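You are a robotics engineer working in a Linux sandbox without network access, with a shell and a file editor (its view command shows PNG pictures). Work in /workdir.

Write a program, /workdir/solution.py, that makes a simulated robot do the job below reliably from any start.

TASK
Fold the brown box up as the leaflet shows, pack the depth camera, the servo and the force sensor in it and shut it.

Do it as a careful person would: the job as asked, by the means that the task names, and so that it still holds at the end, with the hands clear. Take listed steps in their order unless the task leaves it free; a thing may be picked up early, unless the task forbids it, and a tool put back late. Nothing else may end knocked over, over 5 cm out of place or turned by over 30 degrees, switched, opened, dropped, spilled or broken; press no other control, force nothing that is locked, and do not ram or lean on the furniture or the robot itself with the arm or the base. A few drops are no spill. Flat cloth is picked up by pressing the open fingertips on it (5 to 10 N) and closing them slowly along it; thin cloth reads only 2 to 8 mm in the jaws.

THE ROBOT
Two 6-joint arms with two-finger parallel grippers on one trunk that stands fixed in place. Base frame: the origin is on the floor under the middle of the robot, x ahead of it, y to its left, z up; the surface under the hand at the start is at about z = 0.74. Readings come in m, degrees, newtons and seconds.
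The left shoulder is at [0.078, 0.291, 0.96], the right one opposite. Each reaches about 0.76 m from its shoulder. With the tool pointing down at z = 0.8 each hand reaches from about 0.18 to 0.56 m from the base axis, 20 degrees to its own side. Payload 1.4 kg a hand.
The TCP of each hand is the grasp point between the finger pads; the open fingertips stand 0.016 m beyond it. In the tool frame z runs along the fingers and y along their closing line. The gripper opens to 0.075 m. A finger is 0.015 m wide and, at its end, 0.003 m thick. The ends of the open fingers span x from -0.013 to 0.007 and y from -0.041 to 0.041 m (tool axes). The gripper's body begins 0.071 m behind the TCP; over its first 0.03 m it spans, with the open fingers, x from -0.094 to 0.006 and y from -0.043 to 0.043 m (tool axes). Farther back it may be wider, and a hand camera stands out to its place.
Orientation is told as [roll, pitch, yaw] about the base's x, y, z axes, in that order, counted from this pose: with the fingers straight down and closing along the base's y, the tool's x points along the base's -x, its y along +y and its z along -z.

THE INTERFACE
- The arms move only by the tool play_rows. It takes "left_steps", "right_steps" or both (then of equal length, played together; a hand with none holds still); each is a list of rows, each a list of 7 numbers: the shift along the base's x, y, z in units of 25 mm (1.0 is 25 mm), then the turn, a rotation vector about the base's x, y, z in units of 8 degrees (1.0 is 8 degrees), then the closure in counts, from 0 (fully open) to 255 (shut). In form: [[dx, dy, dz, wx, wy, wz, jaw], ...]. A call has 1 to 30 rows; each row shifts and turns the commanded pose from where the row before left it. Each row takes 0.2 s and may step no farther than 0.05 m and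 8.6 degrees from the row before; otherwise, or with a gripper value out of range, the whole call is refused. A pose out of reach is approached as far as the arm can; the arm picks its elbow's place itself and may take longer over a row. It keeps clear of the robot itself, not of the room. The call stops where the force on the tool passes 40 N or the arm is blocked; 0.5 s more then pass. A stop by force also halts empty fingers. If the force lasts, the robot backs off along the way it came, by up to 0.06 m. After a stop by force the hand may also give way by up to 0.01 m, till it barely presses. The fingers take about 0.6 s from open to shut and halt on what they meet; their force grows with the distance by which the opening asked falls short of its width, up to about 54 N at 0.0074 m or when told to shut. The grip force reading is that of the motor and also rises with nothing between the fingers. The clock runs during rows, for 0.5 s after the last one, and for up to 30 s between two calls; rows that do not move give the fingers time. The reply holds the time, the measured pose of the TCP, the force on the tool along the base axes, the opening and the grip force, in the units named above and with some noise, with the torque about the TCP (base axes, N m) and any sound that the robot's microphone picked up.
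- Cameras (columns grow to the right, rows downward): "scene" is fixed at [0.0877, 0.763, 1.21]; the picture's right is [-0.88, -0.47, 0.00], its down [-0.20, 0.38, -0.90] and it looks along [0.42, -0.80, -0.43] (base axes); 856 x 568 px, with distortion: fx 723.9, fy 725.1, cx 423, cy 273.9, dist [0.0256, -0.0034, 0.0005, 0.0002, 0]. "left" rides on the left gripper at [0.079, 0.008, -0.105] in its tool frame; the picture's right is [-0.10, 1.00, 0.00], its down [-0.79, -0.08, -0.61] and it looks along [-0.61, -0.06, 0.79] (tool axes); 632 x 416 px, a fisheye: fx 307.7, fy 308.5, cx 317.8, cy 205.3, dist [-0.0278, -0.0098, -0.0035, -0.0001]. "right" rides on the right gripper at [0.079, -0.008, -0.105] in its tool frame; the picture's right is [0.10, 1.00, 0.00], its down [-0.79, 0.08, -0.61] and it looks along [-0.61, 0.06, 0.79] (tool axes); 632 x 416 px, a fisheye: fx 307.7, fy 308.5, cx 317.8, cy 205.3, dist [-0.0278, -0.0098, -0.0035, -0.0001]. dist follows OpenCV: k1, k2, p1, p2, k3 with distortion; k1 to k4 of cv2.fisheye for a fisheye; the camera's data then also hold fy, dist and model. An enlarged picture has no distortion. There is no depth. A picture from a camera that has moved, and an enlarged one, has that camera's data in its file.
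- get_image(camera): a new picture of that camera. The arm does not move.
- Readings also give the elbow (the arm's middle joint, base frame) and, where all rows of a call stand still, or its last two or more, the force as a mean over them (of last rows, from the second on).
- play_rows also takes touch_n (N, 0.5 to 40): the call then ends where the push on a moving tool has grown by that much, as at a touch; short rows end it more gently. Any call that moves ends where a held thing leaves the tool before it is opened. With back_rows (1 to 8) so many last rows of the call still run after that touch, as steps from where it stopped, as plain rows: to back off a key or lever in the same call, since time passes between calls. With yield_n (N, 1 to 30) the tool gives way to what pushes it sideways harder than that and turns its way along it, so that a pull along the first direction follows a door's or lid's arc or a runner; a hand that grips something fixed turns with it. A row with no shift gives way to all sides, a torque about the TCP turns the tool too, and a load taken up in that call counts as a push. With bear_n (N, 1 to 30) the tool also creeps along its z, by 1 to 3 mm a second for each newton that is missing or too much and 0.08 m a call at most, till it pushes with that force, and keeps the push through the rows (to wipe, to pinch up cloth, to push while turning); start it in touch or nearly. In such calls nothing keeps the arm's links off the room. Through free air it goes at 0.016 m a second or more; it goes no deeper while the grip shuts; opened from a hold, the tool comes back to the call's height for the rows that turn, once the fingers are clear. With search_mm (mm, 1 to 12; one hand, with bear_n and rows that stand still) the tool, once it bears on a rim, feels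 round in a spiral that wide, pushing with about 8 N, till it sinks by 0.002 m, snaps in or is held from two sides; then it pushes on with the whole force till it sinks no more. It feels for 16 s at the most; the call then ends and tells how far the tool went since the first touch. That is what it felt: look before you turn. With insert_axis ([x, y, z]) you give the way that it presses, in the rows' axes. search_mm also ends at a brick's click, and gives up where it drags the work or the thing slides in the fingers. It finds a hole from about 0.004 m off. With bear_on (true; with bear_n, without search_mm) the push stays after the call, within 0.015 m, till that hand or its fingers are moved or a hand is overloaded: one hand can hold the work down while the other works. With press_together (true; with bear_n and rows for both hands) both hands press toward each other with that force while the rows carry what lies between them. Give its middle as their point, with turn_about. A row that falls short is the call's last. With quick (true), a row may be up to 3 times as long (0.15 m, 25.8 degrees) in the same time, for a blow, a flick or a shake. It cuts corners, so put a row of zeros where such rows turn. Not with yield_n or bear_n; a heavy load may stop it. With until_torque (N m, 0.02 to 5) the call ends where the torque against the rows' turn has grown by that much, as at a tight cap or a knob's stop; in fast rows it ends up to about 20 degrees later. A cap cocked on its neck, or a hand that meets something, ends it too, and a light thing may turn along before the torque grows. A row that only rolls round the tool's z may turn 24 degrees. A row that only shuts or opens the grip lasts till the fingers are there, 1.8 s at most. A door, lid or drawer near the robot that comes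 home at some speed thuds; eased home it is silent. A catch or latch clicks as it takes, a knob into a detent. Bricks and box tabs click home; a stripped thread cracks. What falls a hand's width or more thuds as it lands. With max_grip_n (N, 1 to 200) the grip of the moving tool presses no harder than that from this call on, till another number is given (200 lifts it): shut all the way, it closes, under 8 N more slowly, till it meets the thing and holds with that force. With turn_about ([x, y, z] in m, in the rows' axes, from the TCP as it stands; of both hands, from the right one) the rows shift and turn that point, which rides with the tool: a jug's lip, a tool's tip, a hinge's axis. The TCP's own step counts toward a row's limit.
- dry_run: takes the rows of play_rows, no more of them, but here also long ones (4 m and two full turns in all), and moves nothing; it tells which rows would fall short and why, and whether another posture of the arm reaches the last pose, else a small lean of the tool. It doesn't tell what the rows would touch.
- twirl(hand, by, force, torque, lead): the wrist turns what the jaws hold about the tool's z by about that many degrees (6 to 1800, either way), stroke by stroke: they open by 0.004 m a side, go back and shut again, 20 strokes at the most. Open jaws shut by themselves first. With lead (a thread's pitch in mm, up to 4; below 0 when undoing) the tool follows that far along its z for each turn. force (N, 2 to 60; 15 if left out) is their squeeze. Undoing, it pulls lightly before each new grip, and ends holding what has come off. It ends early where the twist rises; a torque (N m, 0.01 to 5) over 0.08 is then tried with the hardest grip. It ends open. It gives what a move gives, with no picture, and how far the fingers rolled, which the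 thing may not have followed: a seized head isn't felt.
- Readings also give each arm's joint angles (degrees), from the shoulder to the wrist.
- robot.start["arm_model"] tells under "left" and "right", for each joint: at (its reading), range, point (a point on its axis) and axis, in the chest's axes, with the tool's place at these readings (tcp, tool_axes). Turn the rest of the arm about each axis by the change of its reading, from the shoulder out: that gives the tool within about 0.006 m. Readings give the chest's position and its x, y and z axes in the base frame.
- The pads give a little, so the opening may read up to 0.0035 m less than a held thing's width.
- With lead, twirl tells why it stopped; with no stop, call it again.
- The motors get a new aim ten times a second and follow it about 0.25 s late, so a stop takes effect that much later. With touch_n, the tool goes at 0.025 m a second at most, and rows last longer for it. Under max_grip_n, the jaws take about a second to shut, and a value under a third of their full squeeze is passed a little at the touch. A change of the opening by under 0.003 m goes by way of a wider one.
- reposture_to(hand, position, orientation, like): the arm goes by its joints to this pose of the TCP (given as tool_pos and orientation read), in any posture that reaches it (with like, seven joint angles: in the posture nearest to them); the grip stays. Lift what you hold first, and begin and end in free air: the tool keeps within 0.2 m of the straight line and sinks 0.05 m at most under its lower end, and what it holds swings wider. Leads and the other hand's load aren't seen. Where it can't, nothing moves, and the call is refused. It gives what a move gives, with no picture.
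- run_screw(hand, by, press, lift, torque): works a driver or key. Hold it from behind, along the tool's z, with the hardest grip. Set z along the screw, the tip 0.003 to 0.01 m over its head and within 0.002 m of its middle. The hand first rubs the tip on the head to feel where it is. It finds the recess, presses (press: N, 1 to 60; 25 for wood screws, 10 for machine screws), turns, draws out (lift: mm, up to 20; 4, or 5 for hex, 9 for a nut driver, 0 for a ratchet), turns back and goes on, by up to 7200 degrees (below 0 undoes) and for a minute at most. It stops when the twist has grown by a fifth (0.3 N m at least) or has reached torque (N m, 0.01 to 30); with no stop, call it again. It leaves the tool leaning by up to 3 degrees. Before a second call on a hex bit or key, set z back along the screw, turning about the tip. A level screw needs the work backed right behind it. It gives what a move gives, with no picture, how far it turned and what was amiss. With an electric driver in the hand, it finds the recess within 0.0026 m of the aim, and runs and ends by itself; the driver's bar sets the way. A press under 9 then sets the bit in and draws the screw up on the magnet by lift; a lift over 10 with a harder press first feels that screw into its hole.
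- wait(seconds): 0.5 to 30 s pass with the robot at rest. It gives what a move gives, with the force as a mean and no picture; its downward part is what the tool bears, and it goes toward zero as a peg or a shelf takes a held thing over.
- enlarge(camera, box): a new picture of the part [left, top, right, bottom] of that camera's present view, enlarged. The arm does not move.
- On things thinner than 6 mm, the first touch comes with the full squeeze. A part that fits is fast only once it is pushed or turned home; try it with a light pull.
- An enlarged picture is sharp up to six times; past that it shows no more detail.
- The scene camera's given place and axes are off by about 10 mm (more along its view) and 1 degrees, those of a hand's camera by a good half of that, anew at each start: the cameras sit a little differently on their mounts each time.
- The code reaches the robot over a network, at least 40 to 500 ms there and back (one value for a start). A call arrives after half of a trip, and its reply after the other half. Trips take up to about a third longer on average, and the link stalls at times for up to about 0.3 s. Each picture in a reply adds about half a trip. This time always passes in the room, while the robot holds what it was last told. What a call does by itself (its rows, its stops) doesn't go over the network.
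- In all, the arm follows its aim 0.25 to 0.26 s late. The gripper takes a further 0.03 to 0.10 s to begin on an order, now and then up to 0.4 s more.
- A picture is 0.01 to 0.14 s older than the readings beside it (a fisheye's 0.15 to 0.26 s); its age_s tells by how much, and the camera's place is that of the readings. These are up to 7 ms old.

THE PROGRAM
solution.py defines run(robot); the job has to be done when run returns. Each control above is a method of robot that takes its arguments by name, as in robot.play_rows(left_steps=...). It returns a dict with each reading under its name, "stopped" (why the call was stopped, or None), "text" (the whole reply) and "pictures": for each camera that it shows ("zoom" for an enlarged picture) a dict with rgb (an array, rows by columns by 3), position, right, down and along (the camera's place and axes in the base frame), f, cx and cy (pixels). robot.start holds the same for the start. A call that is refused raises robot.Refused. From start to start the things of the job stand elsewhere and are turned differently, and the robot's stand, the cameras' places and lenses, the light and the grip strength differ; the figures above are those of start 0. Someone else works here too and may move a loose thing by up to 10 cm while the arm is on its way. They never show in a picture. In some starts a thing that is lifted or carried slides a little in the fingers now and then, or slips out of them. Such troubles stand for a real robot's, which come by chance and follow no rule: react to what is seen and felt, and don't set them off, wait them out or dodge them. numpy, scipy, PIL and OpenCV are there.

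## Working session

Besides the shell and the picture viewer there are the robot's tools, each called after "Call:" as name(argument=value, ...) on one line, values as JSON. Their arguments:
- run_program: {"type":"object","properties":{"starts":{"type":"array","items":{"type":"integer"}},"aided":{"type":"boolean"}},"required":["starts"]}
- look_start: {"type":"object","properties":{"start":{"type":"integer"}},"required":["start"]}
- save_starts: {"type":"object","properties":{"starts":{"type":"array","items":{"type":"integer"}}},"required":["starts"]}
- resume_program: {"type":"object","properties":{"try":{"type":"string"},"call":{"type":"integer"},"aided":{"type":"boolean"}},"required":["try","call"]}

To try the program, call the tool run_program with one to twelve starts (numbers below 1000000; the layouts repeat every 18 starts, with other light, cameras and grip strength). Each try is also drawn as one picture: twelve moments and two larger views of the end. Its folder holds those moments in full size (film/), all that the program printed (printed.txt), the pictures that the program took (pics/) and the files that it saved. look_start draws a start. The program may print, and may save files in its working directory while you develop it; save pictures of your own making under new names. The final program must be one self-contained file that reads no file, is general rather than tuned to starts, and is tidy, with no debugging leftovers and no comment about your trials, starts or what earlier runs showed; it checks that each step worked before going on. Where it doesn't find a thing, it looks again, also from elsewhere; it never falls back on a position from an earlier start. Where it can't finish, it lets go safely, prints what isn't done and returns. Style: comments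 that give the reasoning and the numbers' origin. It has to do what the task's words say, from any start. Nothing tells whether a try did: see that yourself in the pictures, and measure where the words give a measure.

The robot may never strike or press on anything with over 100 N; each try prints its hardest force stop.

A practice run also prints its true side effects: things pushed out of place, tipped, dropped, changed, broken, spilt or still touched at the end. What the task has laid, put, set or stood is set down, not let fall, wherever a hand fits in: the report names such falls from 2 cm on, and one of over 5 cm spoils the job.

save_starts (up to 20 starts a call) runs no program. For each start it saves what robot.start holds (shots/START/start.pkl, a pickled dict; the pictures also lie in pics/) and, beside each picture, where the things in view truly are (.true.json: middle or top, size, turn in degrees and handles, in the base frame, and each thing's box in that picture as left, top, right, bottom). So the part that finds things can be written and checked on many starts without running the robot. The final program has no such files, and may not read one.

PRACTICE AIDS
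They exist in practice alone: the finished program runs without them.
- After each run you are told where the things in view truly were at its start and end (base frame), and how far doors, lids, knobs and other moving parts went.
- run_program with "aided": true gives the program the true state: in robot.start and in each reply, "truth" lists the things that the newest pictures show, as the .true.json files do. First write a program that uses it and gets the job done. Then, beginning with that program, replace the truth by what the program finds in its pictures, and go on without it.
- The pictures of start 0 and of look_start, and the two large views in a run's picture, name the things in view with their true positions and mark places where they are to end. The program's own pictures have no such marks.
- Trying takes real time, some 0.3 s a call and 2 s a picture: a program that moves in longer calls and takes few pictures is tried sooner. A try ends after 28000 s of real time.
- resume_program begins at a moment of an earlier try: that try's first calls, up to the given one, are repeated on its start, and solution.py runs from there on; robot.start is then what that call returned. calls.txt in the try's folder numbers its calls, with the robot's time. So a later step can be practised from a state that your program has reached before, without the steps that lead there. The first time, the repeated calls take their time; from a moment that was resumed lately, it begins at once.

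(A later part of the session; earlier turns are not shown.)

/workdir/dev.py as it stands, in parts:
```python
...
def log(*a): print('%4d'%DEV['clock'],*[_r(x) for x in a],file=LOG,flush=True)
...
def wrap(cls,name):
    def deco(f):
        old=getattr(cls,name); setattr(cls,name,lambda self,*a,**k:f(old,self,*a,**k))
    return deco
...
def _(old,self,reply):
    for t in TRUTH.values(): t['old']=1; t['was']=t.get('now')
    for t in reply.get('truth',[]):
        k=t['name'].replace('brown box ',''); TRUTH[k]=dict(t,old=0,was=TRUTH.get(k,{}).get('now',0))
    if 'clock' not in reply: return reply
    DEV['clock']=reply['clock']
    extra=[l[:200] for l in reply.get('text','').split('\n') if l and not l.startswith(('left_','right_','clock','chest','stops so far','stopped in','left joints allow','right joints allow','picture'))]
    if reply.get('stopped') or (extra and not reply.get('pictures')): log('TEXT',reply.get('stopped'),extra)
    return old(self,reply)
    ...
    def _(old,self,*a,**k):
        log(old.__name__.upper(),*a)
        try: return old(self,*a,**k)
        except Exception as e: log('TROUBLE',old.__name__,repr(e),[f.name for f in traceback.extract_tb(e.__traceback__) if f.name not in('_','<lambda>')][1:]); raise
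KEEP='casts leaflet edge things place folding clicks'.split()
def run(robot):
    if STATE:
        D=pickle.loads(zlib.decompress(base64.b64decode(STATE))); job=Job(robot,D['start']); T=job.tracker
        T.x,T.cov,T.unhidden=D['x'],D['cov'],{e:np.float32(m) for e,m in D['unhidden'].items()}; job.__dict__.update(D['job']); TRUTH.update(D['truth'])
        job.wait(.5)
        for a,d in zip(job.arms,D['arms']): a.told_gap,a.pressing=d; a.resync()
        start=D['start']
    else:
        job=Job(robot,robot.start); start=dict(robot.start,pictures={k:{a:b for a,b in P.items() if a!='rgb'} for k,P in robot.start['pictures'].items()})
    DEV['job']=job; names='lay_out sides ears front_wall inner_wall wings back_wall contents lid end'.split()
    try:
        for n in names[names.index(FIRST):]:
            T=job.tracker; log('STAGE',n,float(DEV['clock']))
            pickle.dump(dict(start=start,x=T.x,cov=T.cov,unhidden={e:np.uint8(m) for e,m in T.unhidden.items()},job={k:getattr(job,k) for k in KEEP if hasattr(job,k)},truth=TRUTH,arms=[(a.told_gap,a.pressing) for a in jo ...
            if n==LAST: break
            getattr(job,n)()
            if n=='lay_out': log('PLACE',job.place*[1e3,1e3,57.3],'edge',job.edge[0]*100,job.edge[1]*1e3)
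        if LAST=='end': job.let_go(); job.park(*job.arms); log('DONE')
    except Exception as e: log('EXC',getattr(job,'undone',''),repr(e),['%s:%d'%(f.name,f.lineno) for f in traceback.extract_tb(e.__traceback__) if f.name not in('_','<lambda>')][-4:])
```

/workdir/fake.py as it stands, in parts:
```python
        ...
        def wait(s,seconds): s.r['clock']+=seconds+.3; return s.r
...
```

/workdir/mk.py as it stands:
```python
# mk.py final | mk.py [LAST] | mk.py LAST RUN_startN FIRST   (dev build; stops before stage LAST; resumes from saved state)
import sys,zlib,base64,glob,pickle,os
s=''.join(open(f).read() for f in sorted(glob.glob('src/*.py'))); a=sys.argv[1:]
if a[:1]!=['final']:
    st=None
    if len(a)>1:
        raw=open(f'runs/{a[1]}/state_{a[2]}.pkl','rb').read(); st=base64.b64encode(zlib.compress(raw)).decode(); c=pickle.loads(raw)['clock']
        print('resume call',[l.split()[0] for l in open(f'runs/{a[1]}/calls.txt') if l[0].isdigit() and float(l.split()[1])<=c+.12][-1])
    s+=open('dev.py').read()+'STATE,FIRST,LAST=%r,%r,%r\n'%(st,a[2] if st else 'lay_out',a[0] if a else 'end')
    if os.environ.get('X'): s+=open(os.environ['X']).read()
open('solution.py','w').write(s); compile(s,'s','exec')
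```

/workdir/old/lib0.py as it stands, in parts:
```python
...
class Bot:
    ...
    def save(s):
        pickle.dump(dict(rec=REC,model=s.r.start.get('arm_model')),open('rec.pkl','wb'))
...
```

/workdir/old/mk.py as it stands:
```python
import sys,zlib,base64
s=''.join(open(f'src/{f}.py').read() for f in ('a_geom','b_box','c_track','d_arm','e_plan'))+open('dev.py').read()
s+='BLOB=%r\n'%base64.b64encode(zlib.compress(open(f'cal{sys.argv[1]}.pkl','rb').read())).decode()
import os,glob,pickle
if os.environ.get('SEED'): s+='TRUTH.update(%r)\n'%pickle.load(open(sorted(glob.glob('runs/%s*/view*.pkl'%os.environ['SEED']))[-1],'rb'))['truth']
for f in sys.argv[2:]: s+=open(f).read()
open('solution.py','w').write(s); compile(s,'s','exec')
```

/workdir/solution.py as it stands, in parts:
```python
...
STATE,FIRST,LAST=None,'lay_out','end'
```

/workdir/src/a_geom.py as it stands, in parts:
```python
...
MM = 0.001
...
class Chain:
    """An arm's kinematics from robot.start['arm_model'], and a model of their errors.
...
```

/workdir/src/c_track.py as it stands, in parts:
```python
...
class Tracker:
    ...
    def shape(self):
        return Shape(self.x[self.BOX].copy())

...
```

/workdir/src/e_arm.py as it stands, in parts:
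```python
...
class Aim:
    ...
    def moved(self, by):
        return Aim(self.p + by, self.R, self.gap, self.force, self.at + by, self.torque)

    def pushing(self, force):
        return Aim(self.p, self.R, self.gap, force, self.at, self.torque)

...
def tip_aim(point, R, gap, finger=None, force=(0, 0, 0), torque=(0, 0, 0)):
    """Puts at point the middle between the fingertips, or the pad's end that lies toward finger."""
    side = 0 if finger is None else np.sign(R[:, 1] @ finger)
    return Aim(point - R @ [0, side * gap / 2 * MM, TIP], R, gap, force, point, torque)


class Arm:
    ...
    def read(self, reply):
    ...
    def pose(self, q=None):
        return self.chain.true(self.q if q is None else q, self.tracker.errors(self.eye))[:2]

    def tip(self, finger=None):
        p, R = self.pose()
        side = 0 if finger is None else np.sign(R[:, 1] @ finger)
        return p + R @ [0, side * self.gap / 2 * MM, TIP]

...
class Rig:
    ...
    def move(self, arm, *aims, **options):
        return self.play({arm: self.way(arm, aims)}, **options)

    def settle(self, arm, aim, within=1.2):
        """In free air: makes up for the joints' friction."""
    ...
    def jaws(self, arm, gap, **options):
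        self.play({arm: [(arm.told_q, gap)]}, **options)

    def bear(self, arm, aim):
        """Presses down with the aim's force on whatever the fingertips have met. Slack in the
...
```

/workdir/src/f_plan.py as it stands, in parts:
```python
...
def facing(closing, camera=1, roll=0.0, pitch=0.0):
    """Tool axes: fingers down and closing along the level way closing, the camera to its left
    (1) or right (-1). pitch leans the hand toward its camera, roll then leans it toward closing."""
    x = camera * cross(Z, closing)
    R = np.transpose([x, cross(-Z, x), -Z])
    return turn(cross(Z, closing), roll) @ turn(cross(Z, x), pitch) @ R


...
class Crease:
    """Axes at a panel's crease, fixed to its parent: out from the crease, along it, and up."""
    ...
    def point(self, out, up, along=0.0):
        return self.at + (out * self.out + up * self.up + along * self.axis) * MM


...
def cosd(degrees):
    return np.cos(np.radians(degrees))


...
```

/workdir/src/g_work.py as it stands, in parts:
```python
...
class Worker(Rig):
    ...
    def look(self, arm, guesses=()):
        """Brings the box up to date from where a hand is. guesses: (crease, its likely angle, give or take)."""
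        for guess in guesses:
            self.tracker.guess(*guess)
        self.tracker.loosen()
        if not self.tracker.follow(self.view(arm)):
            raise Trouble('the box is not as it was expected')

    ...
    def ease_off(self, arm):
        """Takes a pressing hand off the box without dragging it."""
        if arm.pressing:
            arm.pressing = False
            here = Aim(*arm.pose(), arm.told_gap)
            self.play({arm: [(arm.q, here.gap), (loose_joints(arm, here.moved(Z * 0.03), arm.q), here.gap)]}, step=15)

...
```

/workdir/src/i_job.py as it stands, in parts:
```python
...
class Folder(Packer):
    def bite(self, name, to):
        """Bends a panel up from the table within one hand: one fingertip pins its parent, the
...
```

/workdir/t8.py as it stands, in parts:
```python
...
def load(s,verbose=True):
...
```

```bash
cd /workdir && python3 - <<'E'
s=open('dev.py').read()
s=s.replace("        log(old.__name__.upper(),*a)\n","        log(old.__name__.upper(),*a); save(self)\n")
a=s.index("            pickle.dump(dict(start=start"); b=s.index("            if n==LAST")
s=s[:a]+"            DEV.update(stage=n,start=start); save(job)\n"+s[b:]
s=s.replace("def run(robot):","""def save(job):
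    T=job.tracker; pickle.dump(dict(stage=DEV['stage'],start=DEV['start'],x=T.x,cov=T.cov,unhidden={e:np.packbits(m>0,axis=1) for e,m in T.unhidden.items()},job={k:getattr(job,k) for k in KEEP if hasattr(job,k)},truth=TRUTH,arms=[(a.told_gap,a.pressing) for a in job.arms],clock=DEV['clock']),open('state_%d.pkl'%DEV['clock'],'wb'))
def experiment(job): pass
def run(robot):""")
s=s.replace("{e:np.float32(m) for e,m","{e:np.float32(m if m.shape[1]>200 else np.unpackbits(m,axis=1)) for e,m")
s=s.replace("    try:\n        for n in names","    try:\n        DEV.update(stage=FIRST,start=start)\n        if experiment(job): return\n        for n in names")
s=s.replace("    DEV['clock']=reply['clock']\n","    DEV['clock']=reply['clock']; DEV['reply']=reply\n")
open('dev.py','w').write(s)
s=open('mk.py').read()
s=s.replace("a[2] if st else 'lay_out'","pickle.loads(raw).get('stage',a[2]) if st else 'lay_out'")
open('mk.py','w').write(s)
import pickle
D=pickle.load(open('runs/051_start12/state_sides.pkl','rb')); V=pickle.load(open('runs/051_start12/view036.pkl','rb')); D.update(x=V['x'],cov=V['cov'],clock=348.5,stage='sides',arms=[(75,False),(0,False)]); pickle.dump(D,open('runs/051_start12/state_348.pkl','wb'))
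E
mkdir -p x; cat > x/1.py <<'E'
def experiment(job):
    a=job.arms[0]
    def show(t): r=DEV['reply']; log(t,'told-q',np.degrees(a.told_q-a.q)*10,'q',np.degrees(a.q),'q-read',np.degrees(a.q)-np.array(r['left_joint angles'])[Chain.JOINTS],'dp',(a.told_p-a.read_p)*1e3,a.force.round())
    @wrap(Rig,'take')
    def _(old,self,reply): r=old(self,reply); show('     '); return r
    @wrap(Rig,'bear')
    def _(old,self,*a): raise KeyError
    @wrap(Rig,'rest')
    def _(old,self):
        if not self.still: self.wait(.5); self.wait(.5)
    job.bite(('side',-1),156)
E
X=x/1.py python3 mk.py end 051_start12 348; sed -n 172,178p runs/051_start12/calls.txt
```

```text
resume call 175
172 342.8 s wait
173 346.8 s play_rows
174 348.1 s wait
175 348.5 s get_image
176 355.2 s play_rows
177 356.6 s wait
178 356.9 s get_image
```

Call:
resume_program(try="051_start12", call=175, aided=true)

```text
start 12: the program ran to its end; ended at 369 s after 13 calls; force stops 2, the hardest at 43 N; side effects: kit left side is still touched; picture: runs/052_start12/film.png
truly, at the start (base frame, m): brown box middle [0.445, -0.088, 0.741], turned 174.0 degrees; depth camera middle [0.4, -0.495, 0.75], turned -95.0 degrees; brown box inside top [0.445, -0.09, 0.743], turned 174.0 degrees; servo middle [0.335, 0.106, 0.75], turned 89.0 degrees; force sensor middle [0.442, 0.105, 0.749], turned -168.0 degrees; brown box right front ear middle [0.341, 0.017, 0.741], turned to -0.0 degrees (shut 90.0, open 0.0); brown box inner wall middle [0.46, 0.054, 0.741], turned to 0.0 degrees (shut 90.0, open 0.0); brown box wall top middle [0.457, 0.029, 0.741], turned to -0.0 degrees (shut 90.0, open 0.0); brown box front wall middle [0.455, 0.003, 0.741], turned to -0.0 degrees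 (shut 90.0, open 0.0); brown box right side middle [0.331, -0.076, 0.741], turned to 0.0 degrees (shut 90.0, open 0.0); brown box right back ear middle [0.322, -0.167, 0.741], turned to 0.0 degrees (shut 90.0, open 0.0); brown box right lid wing middle [0.323, -0.257, 0.741], turned to 0.0 degrees (shut 90.0, open 0.0); brown box back wall middle [0.436, -0.179, 0.741], turned to -0.0 degrees (shut 90.0, open 0.0); brown box left front ear middle [0.568, -0.006, 0.741], turned to -0.0 degrees (shut 90.0, open 0.0); brown box lid middle [0.427, -0.265, 0.741], turned to -0.0 degrees (shut 90.0, open 0.0); brown box left side middle [0.559, -0.1, 0.741], turned to 0.0 degrees (shut 90.0, open 0.0)
truly, at the end (base frame, m): brown box middle [0.43, 0.0, 0.742], turned -179.0 degrees; depth camera middle [0.4, -0.495, 0.75], turned -95.0 degrees; brown box inside top [0.43, -0.001, 0.743], turned -179.0 degrees; servo middle [0.309, 0.255, 0.75], turned 88.0 degrees; force sensor middle [0.43, 0.255, 0.749], turned -168.0 degrees; brown box left side middle [0.544, 0.002, 0.741], turned to -0.1 degrees (shut 90.0, open 0.0); brown box left front ear middle [0.542, 0.097, 0.742], turned to 0.3 degrees (shut 90.0, open 0.0); brown box front wall middle [0.428, 0.092, 0.742], turned to 0.1 degrees (shut 90.0, open 0.0); brown box left back ear middle [0.545, -0.089, 0.742], turned to 0.5 degrees (shut 90.0, open 0.0); brown box wall top middle [0.428, 0.118, 0.742], turned to 0.4 degrees (shut 90.0, open 0.0); brown box back wall middle [0.432, -0.091, 0.742], turned to 0.0 degrees (shut 90.0, open 0.0); brown box inner wall middle [0.428, 0.143, 0.742], turned to -0.0 degrees (shut 90.0, open 0.0); brown box right side middle [0.336, -0.001, 0.764], turned to 83.1 degrees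 (shut 90.0, open 0.0); brown box right front ear middle [0.334, 0.093, 0.764], turned to 0.6 degrees (shut 90.0, open 0.0); brown box left lid wing middle [0.537, -0.179, 0.742], turned to 0.2 degrees (shut 90.0, open 0.0); brown box right back ear middle [0.338, -0.092, 0.764], turned to 0.8 degrees (shut 90.0, open 0.0)
truly, parts that move: brown box right front ear turns from 90 (shut) to 0 (open) degrees: -0 at the start, -12.1 to 0.6 on the way, 0.6 at the end; brown box inner wall turns from 90 (shut) to 0 (open) degrees: 0 at the start, 0 to 0 on the way, -0 at the end; brown box wall top turns from 90 (shut) to 0 (open) degrees: -0 at the start, -0 to 0.7 on the way, 0.4 at the end; brown box front wall turns from 90 (shut) to 0 (open) degrees: -0 at the start, -0.1 to 0.7 on the way, 0.1 at the end; brown box right side turns from 90 (shut) to 0 (open) degrees: 0 at the start, 0 to 140.2 on the way, 83.1 at the end; brown box right back ear turns from 90 (shut) to 0 (open) degrees: 0 at the start, -12.1 to 0.8 on the way, 0.8 at the end; brown box right lid wing turns from 90 (shut) to 0 (open) degrees: 0 at the start, 0 to 0.4 on the way, 0.3 at the end; brown box back wall turns from 90 (shut) to 0 (open) degrees: -0 at the start, -0.1 to 0.3 on the way, 0 at the end
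```

```bash
cd /workdir; V=1 ./lg 052 60 200
```

```text
052_start12/log.txt
 350 BITE [side -1] 156
 350   use bite left [1 20] [5 30 38.5] 0s
 355       told-q [-1.2 21 -33.8 12.2 -5.8 -9.9] q [30.7 68.1 39.5 56.8 71.1 -54.9] q-read [0 -0.1 0 -0 -0 -0] dp [3.9 -2.5 -3.2] [-8 4 -1]
 355    . travel l [-99 -3 33] [-8 4 -1] g 74.8 0 
 357       told-q [-1.1 21.5 -34.6 14.8 -6.1 -10.6] q [30.7 68.1 39.6 56.5 71.1 -54.8] q-read [-0.1 -0.2 0.4 -0.3 0 0.1] dp [3.1 -2.2 -3.4] [-8 4 0]
 358       told-q [-1.1 20.8 -33.3 14.2 -6.1 -10.6] q [30.7 68.2 39.5 56.6 71.1 -54.8] q-read [-0.1 -0.1 0.3 -0.2 0 0.1] dp [3 -2.1 -3.4] [-7 4 1]
 358       told-q [-1.1 20.8 -33.3 14.2 -6.1 -10.6] q [30.7 68.2 39.5 56.6 71.1 -54.8] q-read [-0.1 -0.1 0.3 -0.2 0 0.1] dp [3 -2.1 -3.4] [-7 4 1]
 358   look 1 L 161/169 [432 -3 181] [2 -3 0]  fe+=-8/1!
 360       told-q [-0 47.8 -85.5 62.2 -9.8 -13.4] q [30.7 75.3 26.3 61 70.9 -55.7] q-read [-0 -0.1 0.2 -0.1 -0 0] dp [-6.3 1 -6.5] [-4 2 1]
 360    . settle l [-109 1 30] [-4 2 1] g 74.8 0 
 361 TEXT stopped (left hand): the force on the tool passed its limit at 40 N (the readings are from after the stop); the commanded pose is now the measured one [stopped (left hand): the force on the 
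 361       told-q [-0 59.9 -117.5 64.8 -9.4 -5.2] q [30.7 74.1 29.5 60.7 70.8 -56.5] q-read [-0 0.1 -0.2 0.1 0 0] dp [0.5 -3.3 -1.7] [-20 11 9]
 363       told-q [0.1 63.1 -138.3 71.9 -9.1 -5.1] q [30.6 73.7 31.6 60 70.8 -56.5] q-read [0 0.1 -0.3 0.2 -0 0] dp [4.7 -5.8 5.3] [9 -5 -1]
 364       told-q [-0.2 68.3 -144 82.8 -11.9 -1.5] q [30.8 74 32.2 60.3 70.8 -56.3] q-read [-0 -0.1 0.2 -0.2 0.1 0.1] dp [0.9 -4.4 2.7] [7 -2 -1]
 364    . settle l [-92 -8 14] [7 -2 -1] g 74.8 0 
 365       told-q [-0.4 67.5 -142.7 81.5 -11.4 -1.4] q [30.8 74.1 32.1 60.5 70.7 -56.3] q-read [0 -0 -0 0.1 0 -0] dp [1.3 -4.2 2.8] [-0 0 -2]
 366       told-q [-0.4 67 -141.3 80.7 -11.4 -1.4] q [30.8 74.1 31.9 60.6 70.7 -56.3] q-read [0 0 -0.2 0.2 0 -0] dp [1.2 -4.2 2.7] [0 0 -1]
 367       told-q [-0.7 69.1 -135.4 83.4 -13.3 0.6] q [30.8 73.9 31.3 60.3 70.7 -56.1] q-read [0 0 -0.1 -0 -0 -0] dp [-2.8 -2.1 -2.3] [-6 4 1]
 367    . settle l [-96 -5 19] [-6 4 1] g 74.8 0 
 369       told-q [-0.3 50.4 -71.3 11.1 -14.3 -5.6] q [30.8 75.2 32.7 60.4 70.8 -55.5] q-read [0.1 0.1 -0.1 0.1 0.1 -0] dp [6.6 -8.3 -12.4] [0 -1 19]
 369    . bite l [-86 -12 2] [0 -1 19] g 74.2 0 
 369 TROUBLE bite KeyError() []
 369 EXC  KeyError() [run:1995 experiment:2015 bite:1515]
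```

```bash
cd /workdir && grep -n -A32 "^def bite" prim2.py | cut -c1-260; grep -v '^DRY' runs/041_start6/log.txt | cut -c1-150 | head -50
```

```text
64:def bite(g,name,to=145,press=24,spots=(0,),L=None,arms=None):
65-    S=now(); C=Crease(S,name); th=C.angle+(S.angle[PANELS['inner'].index] if name=='top' else 0); L=L or C.length
66-    d=min(71-L*cosd(th),L+2); flat=th<12; r0=-2.3*flat
67-    pts=box_points(S,[name,'inner']+([('front ear',name[1]),('back ear',name[1])] if name[0]=='side' else [])); pts=pts[pts[:,2]>TABLE+.008]
68-    best=None
69-    for roll in (32,) if th<28 else (30,):
70-     for arm in arms or g.arms:
71-      for cam in (1,-1):
72-        for pitch in (0,10,20,30,-10,-20):
73-          for al in spots:
74-            gain=-abs(pitch)*.2-abs(al)*.03+3*(arm.pose()[0][2]<.9)+roll*.4
75-            if best and gain+10<best[0]: continue
76-            A=[tip_aim(C.point(-d,z,al),facing(C.out,cam,-r,pitch),gp,-C.out,-f*Z) for z,r,gp,f in ((50,r0,75,0),(1.5,r0,75,press),(1.5,roll,60,press))]
77-            e=ease(arm,A); sc=min(e,10)+min(room(A,pts)-8,0)*2+gain-50*(e<3)+(min(body(arm,A),0) if e>0 else 0)
78-            if best is None or sc>best[0]: best=(sc,e,arm,cam,pitch,al,roll)
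79-    sc,e,arm,cam,pitch,al,roll=best; log('BITE',name,th,d,sc,e,arm.name,cam,pitch,al,roll,g.clock)
80-    away(g,g.arms[1-arm.eye])
81-    O=lambda r:facing(C.out,cam,-r,pitch); lift=1.5+6*sind(abs(pitch))
82-    def st(t):
83-        B=np.array([C.out,C.axis,Z]); N=now(); log(' ',t,(B@(arm.tip(-C.out)-Crease(N,name).at)/MM).round(),'r',np.degrees(np.arcsin(arm.pose()[1][2,1]*np.sign(arm.pose()[1][:,1]@C.out))).round(),'f',(B@arm.force).round()[::2],'g',arm.gap,arm.grip,'A',N.ang
84-    a=tip_aim(C.point(-d,lift+5,al),O(r0),75,-C.out); h=L*sind(th)
85-    goto(g,arm,a.moved(Z*h*MM)); g.settle(arm,a.moved(Z*h*MM),1.2)
86-    g.move(arm,a.moved(-Z*7*MM),step=15)
87-    def hold(r,t,f=press,gap=None):
88-        a=tip_aim(arm.tip(-C.out),O(r),arm.gap if gap is None else gap,-C.out,-(f+arm.boost)*Z-C.out*1.5,torque=C.axis*t); a.gap=arm.told_gap if gap is None else gap; return a
89-    bear(g,arm,O(r0),press,-C.out,-C.out*1.5,C.axis*-.15*flat); st('press')
90-    def span(r):
91-        t=80+(to-80)*r/roll; return (1.5+1.5*cosd(t)+d*sind(t))/sind(t-r)
92-    g.play({arm:[(arm.told_q,span(roll/3))]},max_grip_n=14 if th<12 else 8); st('shut')
93-    for k in (1,2,3):
94-        if th>25: arm.told_gap=span(roll*k/3)
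95-        g.move(arm,hold(roll*k/3,.1),swing=1.3 if th<25 else 4,max_grip_n=(14,12,11)[k-1] if th<12 else 8); st(k); arm.boost+=np.clip(.6*(press-arm.force[2]),-4,4)
96-    if arm.gap<d*cosd(roll)+L*.5:
BITE ['wing', 1] 0.2 34.2 22.8 10.2 right -1 0 0 32 587.6
 bear 0 [2.8, 1.6, 25.5] 0
  press [-27.0, -2.0, -2.0] r -2.0 f [-3.0, 26.0] g 74.7 0.0 A [0.0, 0.0, -0.0]
TEXT stopped in row 1 (right hand): the force on the tool passed its limit at 40 N (the readings are from after the stop); the commanded pose is now t
  shut [-33.0, -1.0, -0.0] r -2.0 f [-1.0, 25.0] g 68.7 0.1 A [1.0, 0.0, -0.0]
  1 [-31.0, -3.0, -4.0] r 11.0 f [4.0, 28.0] g 65.6 11.2 A [24.0, 0.0, -0.0]
  2 [-29.0, -3.0, -5.0] r 22.0 f [-0.0, 30.0] g 61.6 10.6 A [44.0, 0.0, -0.0]
  3 [-27.0, -2.0, -2.0] r 32.0 f [-3.0, 29.0] g 53.8 6.6 A [61.0, 0.0, -0.0]
  held [-2.0, -1.0, -1.0] r 34.0 f [3.0, 20.0] g 35.5 4.5 A [41.0, 0.0, -0.0]
| fw=89 iw=98 lbe=76 ls=89 rbe=79 rfe=90 rlw=28 rs=89 wt=81 [0.396, -0.002, 0.742] -172.0 t0
BITE ['wing', 1] 27.6 38.4 25.4 9.6 right -1 0 0 32 617.6
 bear 2 [-3.2, 2.2, 22.6] 5.7
  press [-35.0, -6.0, -2.0] r -0.0 f [3.0, 23.0] g 74.2 0.1 A [28.0, 0.0, -0.0]
  shut [-32.0, -6.0, -2.0] r -0.0 f [2.0, 23.0] g 65.2 8.9 A [30.0, 0.0, -0.0]
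  1 [-33.0, -6.0, -1.0] r 9.0 f [3.0, 25.0] g 58.4 6.3 A [55.0, 0.0, -0.0]
  2 [-34.0, -6.0, -1.0] r 19.0 f [2.0, 18.0] g 39.3 0.0 A [94.0, 0.0, -0.0]
  3 [-35.0, -6.0, -2.0] r 29.0 f [3.0, 21.0] g 17.4 0.2 A [150.0, 0.0, -0.0]
  over [-36.0, -6.0, -3.0] r 32.0 f [8.0, 30.0] g 16.8 0.0 A [150.0, 0.0, -0.0]
  held [-36.0, -6.0, -3.0] r 32.0 f [7.0, 29.0] g 16.8 0.1 A [150.0, 0.0, -0.0]
| fw=89 iw=98 lbe=76 ls=89 rbe=79 rfe=90 rlw=90 rs=89 wt=81 [0.394, -0.003, 0.742] -172.0 t0
BITE ['wing', -1] 0.7 34.2 25.8 20.7 right 1 0 0 32 656.2
 bear 1 [0.3, 1.9, 21.6] 1.7
  press [-32.0, 6.0, -3.0] r -2.0 f [1.0, 22.0] g 75.1 0.2 A [1.0, 0.0, -0.0]
  shut [-30.0, 6.0, -3.0] r -2.0 f [-3.0, 21.0] g 65.9 10.5 A [1.0, 0.0, -0.0]
  1 [-34.0, 7.0, -4.0] r 9.0 f [-0.0, 24.0] g 64.1 10.1 A [24.0, 0.0, -0.0]
  2 [-35.0, 7.0, -5.0] r 21.0 f [1.0, 24.0] g 58.5 8.3 A [44.0, 0.0, -0.0]
  3 [-14.0, 8.0, -4.0] r 32.0 f [2.0, 15.0] g 39.3 1.9 A [43.0, 0.0, -0.0]
  over [-11.0, 8.0, -8.0] r 31.0 f [3.0, 21.0] g 13.4 0.1 A [27.0, 0.0, -0.0]
  held [-11.0, 8.0, -8.0] r 31.0 f [3.0, 20.0] g 13.4 0.1 A [27.0, 0.0, -0.0]
| fw=89 iw=98 lbe=76 llw=26 ls=89 rbe=79 rfe=90 rlw=89 rs=89 wt=81 [0.394, -0.006, 0.742] -174.0 t0
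BITE ['wing', -1] 26.5 38.1 25.8 23.3 right 1 0 0 32 699.8
 bear 1 [1.0, 0.8, 23.9] 0.1
  press [-40.0, 4.0, -3.0] r -0.0 f [1.0, 24.0] g 74.3 0.0 A [24.0, 0.0, -0.0]
  shut [-41.0, 5.0, -4.0] r -1.0 f [2.0, 24.0] g 73.2 7.5 A [24.0, 0.0, -0.0]
  1 [-43.0, 4.0, -5.0] r 9.0 f [1.0, 27.0] g 68.5 11.7 A [46.0, 0.0, -0.0]
  2 [-45.0, 3.0, -5.0] r 20.0 f [-2.0, 26.0] g 61.5 6.1 A [66.0, 0.0, -0.0]
  3 [-41.0, 4.0, -4.0] r 31.0 f [-4.0, 21.0] g 40.5 0.1 A [107.0, 0.0, -0.0]
  over [-42.0, 5.0, -7.0] r 31.0 f [-2.0, 22.0] g 15.7 0.1 A [154.0, 0.0, -0.0]
  held [-41.0, 5.0, -7.0] r 31.0 f [-2.0, 22.0] g 15.7 0.0 A [154.0, 0.0, -0.0]
| fw=89 iw=98 lbe=76 llw=91 ls=89 rbe=79 rfe=90 rlw=89 rs=89 wt=81 [0.395, -0.005, 0.742] -174.0 t0
BITE flap 0.6 34.3 25.8 30.3 right -1 0 0 32 739.5
 bear 1 [-2.8, -2.4, 24.0] 0.0
  press [-35.0, -1.0, -2.0] r -2.0 f [2.0, 24.0] g 75.1 0.1 A [1.0, 0.0, -0.0]
  shut [-35.0, -1.0, -3.0] r -2.0 f [1.0, 23.0] g 70.4 13.1 A [1.0, 0.0, -0.0]
  1 [-36.0, -0.0, -2.0] r 11.0 f [2.0, 26.0] g 68.3 10.0 A [26.0, -0.0, -0.0]
  2 [-37.0, -0.0, -1.0] r 21.0 f [2.0, 25.0] g 64.2 5.9 A [47.0, -0.0, -0.0]
  3 [-29.0, 1.0, -1.0] r 32.0 f [4.0, 17.0] g 51.1 3.9 A [61.0, 0.0, -0.0]
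  held [-10.0, 3.0, -1.0] r 32.0 f [4.0, 14.0] g 35.9 0.1 A [29.0, -0.0, -0.0]
| fw=89 iw=98 lbe=75 llw=91 ls=89 lf=29 rbe=79 rfe=90 rlw=89 rs=89 wt=81 [0.393, 0.012, 0.742] -173.0 t0
BITE flap 28.8 38.7 25.0 28.8 right -1 0 0 30 776.6
```

```bash
cd /workdir && python3 - <<'E'
import pickle
D=pickle.load(open('runs/051_start12/state_sides.pkl','rb')); V=pickle.load(open('runs/051_start12/view028.pkl','rb')); D.update(x=V['x'],cov=V['cov'],clock=204.9,stage='sides',arms=[(75,False),(0,False)]); pickle.dump(D,open('runs/051_start12/state_204.pkl','wb'))
E
cat > x/2.py <<'E'
def experiment(job):
    a=job.arms[0]; name=('side',1); C=Crease(job.box,name); b0=np.array(TRUTH['brown box']['centre'])
    def show(t):
        sh=(np.array(TRUTH['brown box']['centre'])-b0)@C.out/MM; p=(a.tip(-C.out)-C.at)/MM
        log('>',t,'d',-(p@C.out-sh),'z',p[2],'box',sh,'r',np.degrees(np.arcsin(a.pose()[1][2,1]*np.sign(a.pose()[1][:,1]@C.out))),'f',(a.force@C.out).round(),a.force[2].round(),'g',a.gap,a.grip,'A',TRUTH['right side']['now'])
    def pin(r,f=24,t=0):
        m=tip_aim(a.tip(-C.out),facing(C.out,-1,-r,0),a.gap,-C.out,-(f+a.boost)*Z-1.5*C.out,C.axis*t); m.gap=a.told_gap; return m
    def start():
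        job.look(a); C.at=Crease(job.box,name).at; b0[:]=TRUTH['brown box']['centre']; th=TRUTH['right side']['now']
        m=tip_aim(C.point(-(70-45*cosd(th)),1.5),facing(C.out,-1,0,0),75,-C.out)
        job.move(a,m.moved(Z*.03)); job.settle(a,m.moved(Z*.03),2); job.move(a,m.moved(-Z*2*MM),step=10); job.bear(a,m.pushing(-24*Z-1.5*C.out)); show('press')
    def end():
        job.jaws(a,75); a.pressing=True; job.ease_off(a); show('off')
    start()
    for n in (8,12,16):
        job.jaws(a,28,max_grip_n=n); show(n); job.wait(2); show(' w')
    for r in (10,20,29):
        job.move(a,pin(r,t=.1),swing=1.3,max_grip_n=14); show('roll'); job.wait(2); show(' w')
    end(); start()
    job.jaws(a,0,max_grip_n=10); show('shut')
    for r in (10,20,29):
        job.move(a,pin(r,t=.1),swing=4,max_grip_n=10); show('roll'); job.wait(2); show(' w')
        if a.gap<35: break
    end(); return 1
E
X=x/2.py python3 mk.py end 051_start12 204; grep -n " 20[34]\.. s" runs/051_start12/calls.txt
```

```text
resume call 99
98:98 204.2 s wait
99:99 204.6 s get_image
```

Call:
resume_program(try="051_start12", call=99, aided=true)

```text
start 12: the program ran to its end; ended at 285 s after 40 calls; force stops 0; side effects: none; picture: runs/053_start12/film.png
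truly, at the start (base frame, m): brown box middle [0.445, -0.088, 0.741], turned 174.0 degrees; depth camera middle [0.4, -0.495, 0.75], turned -95.0 degrees; brown box inside top [0.445, -0.09, 0.743], turned 174.0 degrees; servo middle [0.335, 0.106, 0.75], turned 89.0 degrees; force sensor middle [0.442, 0.105, 0.749], turned -168.0 degrees; brown box right front ear middle [0.341, 0.017, 0.741], turned to -0.0 degrees (shut 90.0, open 0.0); brown box inner wall middle [0.46, 0.054, 0.741], turned to 0.0 degrees (shut 90.0, open 0.0); brown box wall top middle [0.457, 0.029, 0.741], turned to -0.0 degrees (shut 90.0, open 0.0); brown box front wall middle [0.455, 0.003, 0.741], turned to -0.0 degrees (shut 90.0, open 0.0); brown box right side middle [0.331, -0.076, 0.741], turned to 0.0 degrees (shut 90.0, open 0.0); brown box right back ear middle [0.322, -0.167, 0.741], turned to 0.0 degrees (shut 90.0, open 0.0); brown box right lid wing middle [0.323, -0.257, 0.741], turned to 0.0 degrees (shut 90.0, open 0.0); brown box back wall middle [0.436, -0.179, 0.741], turned to -0.0 degrees (shut 90.0, open 0.0); brown box left front ear middle [0.568, -0.006, 0.741], turned to -0.0 degrees (shut 90.0, open 0.0); brown box lid middle [0.427, -0.265, 0.741], turned to -0.0 degrees (shut 90.0, open 0.0); brown box left side middle [0.559, -0.1, 0.741], turned to 0.0 degrees (shut 90.0, open 0.0)
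truly, at the end (base frame, m): brown box middle [0.433, 0.004, 0.741], turned 179.0 degrees; depth camera middle [0.4, -0.495, 0.75], turned -95.0 degrees; brown box inside top [0.433, 0.003, 0.743], turned 179.0 degrees; servo middle [0.309, 0.255, 0.75], turned 88.0 degrees; force sensor middle [0.43, 0.255, 0.749], turned -168.0 degrees; brown box right side middle [0.322, 0.006, 0.753], turned to 30.5 degrees (shut 90.0, open 0.0); brown box right back ear middle [0.321, -0.085, 0.753], turned to 0.1 degrees (shut 90.0, open 0.0); brown box right front ear middle [0.323, 0.1, 0.753], turned to 0.0 degrees (shut 90.0, open 0.0); brown box back wall middle [0.432, -0.087, 0.742], turned to 0.1 degrees (shut 90.0, open 0.0); brown box front wall middle [0.434, 0.096, 0.742], turned to 0.5 degrees (shut 90.0, open 0.0); brown box wall top middle [0.434, 0.122, 0.742], turned to 0.5 degrees (shut 90.0, open 0.0); brown box right lid wing middle [0.327, -0.175, 0.742], turned to 0.2 degrees (shut 90.0, open 0.0); brown box inner wall middle [0.435, 0.148, 0.742], turned to -0.0 degrees (shut 90.0, open 0.0); brown box lid middle [0.431, -0.174, 0.742], turned to -0.2 degrees (shut 90.0, open 0.0); brown box left side middle [0.547, 0.003, 0.742], turned to 0.2 degrees (shut 90.0, open 0.0); brown box left back ear middle [0.546, -0.088, 0.742], turned to 0.3 degrees (shut 90.0, open 0.0)
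truly, parts that move: brown box right front ear turns from 90 (shut) to 0 (open) degrees: -0 at the start, -0 to 0.1 on the way, 0 at the end; brown box inner wall turns from 90 (shut) to 0 (open) degrees: 0 at the start, 0 to 0 on the way, -0 at the end; brown box wall top turns from 90 (shut) to 0 (open) degrees: -0 at the start, -0 to 0.7 on the way, 0.5 at the end; brown box front wall turns from 90 (shut) to 0 (open) degrees: -0 at the start, -0.1 to 0.5 on the way, 0.5 at the end; brown box right side turns from 90 (shut) to 0 (open) degrees: 0 at the start, 0 to 61 on the way, 30.5 at the end; brown box right back ear turns from 90 (shut) to 0 (open) degrees: 0 at the start, 0 to 0.1 on the way, 0.1 at the end; brown box right lid wing turns from 90 (shut) to 0 (open) degrees: 0 at the start, 0 to 0.3 on the way, 0.2 at the end; brown box back wall turns from 90 (shut) to 0 (open) degrees: -0 at the start, -0.1 to 0.3 on the way, 0.1 at the end
```

```bash
cd /workdir; ./lg 053 60 130
```

```text
053_start12/log.txt
 206   look 1 L 158/160 [413 8 180] [-5 2 0]  fe+=-1/0
 214 > press d 25.8 z -3.9 box 0 r 0.2 f -0 23 g 74.7 0.1 A 17.8
 220 > 8 d 20.6 z -4.3 box 0 r 0.3 f -0 23 g 65.7 10.3 A 18.9
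 223 >  w d 20.6 z -4.3 box 0 r 0.3 f -0 23 g 65.7 10.1 A 18.9
 224 > 12 d 20.6 z -4.3 box 0 r 0.3 f -1 23 g 65.7 10 A 18.9
 227 >  w d 20.6 z -4.3 box 0 r 0.3 f -0 23 g 65.6 9.8 A 18.9
 228 > 16 d 21 z -4.2 box 0 r 0.4 f 0 24 g 65.7 14.9 A 19.1
 231 >  w d 20.9 z -4.2 box 0 r 0.4 f 1 23 g 65.6 14.6 A 19.1
 234 > roll d 22.4 z -4.9 box 0 r 9.2 f 2 27 g 63.6 11 A 33.2
 237 >  w d 22.3 z -4.9 box 0 r 9.2 f 1 27 g 63.6 10.5 A 33.2
 239 > roll d 21.4 z -4.3 box 0 r 19.3 f 0 27 g 58.2 7.8 A 49.2
 241 >  w d 1.4 z -3 box -3 r 21.9 f 1 23 g 40.5 14.7 A 41.5
 243 > roll d 2.7 z -4.6 box -3 r 28.2 f 2 26 g 40.4 14.2 A 47.8
 246 >  w d 2.7 z -4.6 box -3 r 28.4 f 2 26 g 40.4 13.9 A 48
 249 > off d 3.7 z 22.8 box -3 r 31.4 f 1 -1 g 75.1 0 A 23.3
 251   look 2 L 129/145 [416 8 181] [-5 2 1]  s+=19/23! fe+=-1/0
 261 > press d 26 z -3.8 box 0 r 1.4 f 0 20 g 75.1 0 A 23.3
 267 > shut d 25.9 z -3.7 box 1 r 1.1 f -1 21 g 70.6 9.2 A 23.1
 269 > roll d 27.4 z -3.8 box 1 r 9.5 f 1 22 g 68 7.3 A 38
 271 >  w d 27.3 z -3.8 box 1 r 9.5 f 1 22 g 67.9 7.3 A 38
 273 > roll d 26 z -3.4 box 1 r 19.4 f 0 22 g 60.1 6.2 A 54
 276 >  w d 25.7 z -3.4 box 1 r 19.5 f -2 23 g 60.1 5.9 A 53.8
 278 > roll d 18.1 z -3.8 box -4 r 28.4 f 1 20 g 49.5 4.4 A 61
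 281 >  w d 2.8 z -2.9 box -12 r 29.2 f -1 19 g 39.9 12.4 A 49.6
 284 > off d 5.3 z 24.3 box -12 r 31.8 f -1 -3 g 75.2 0 A 30.5
```

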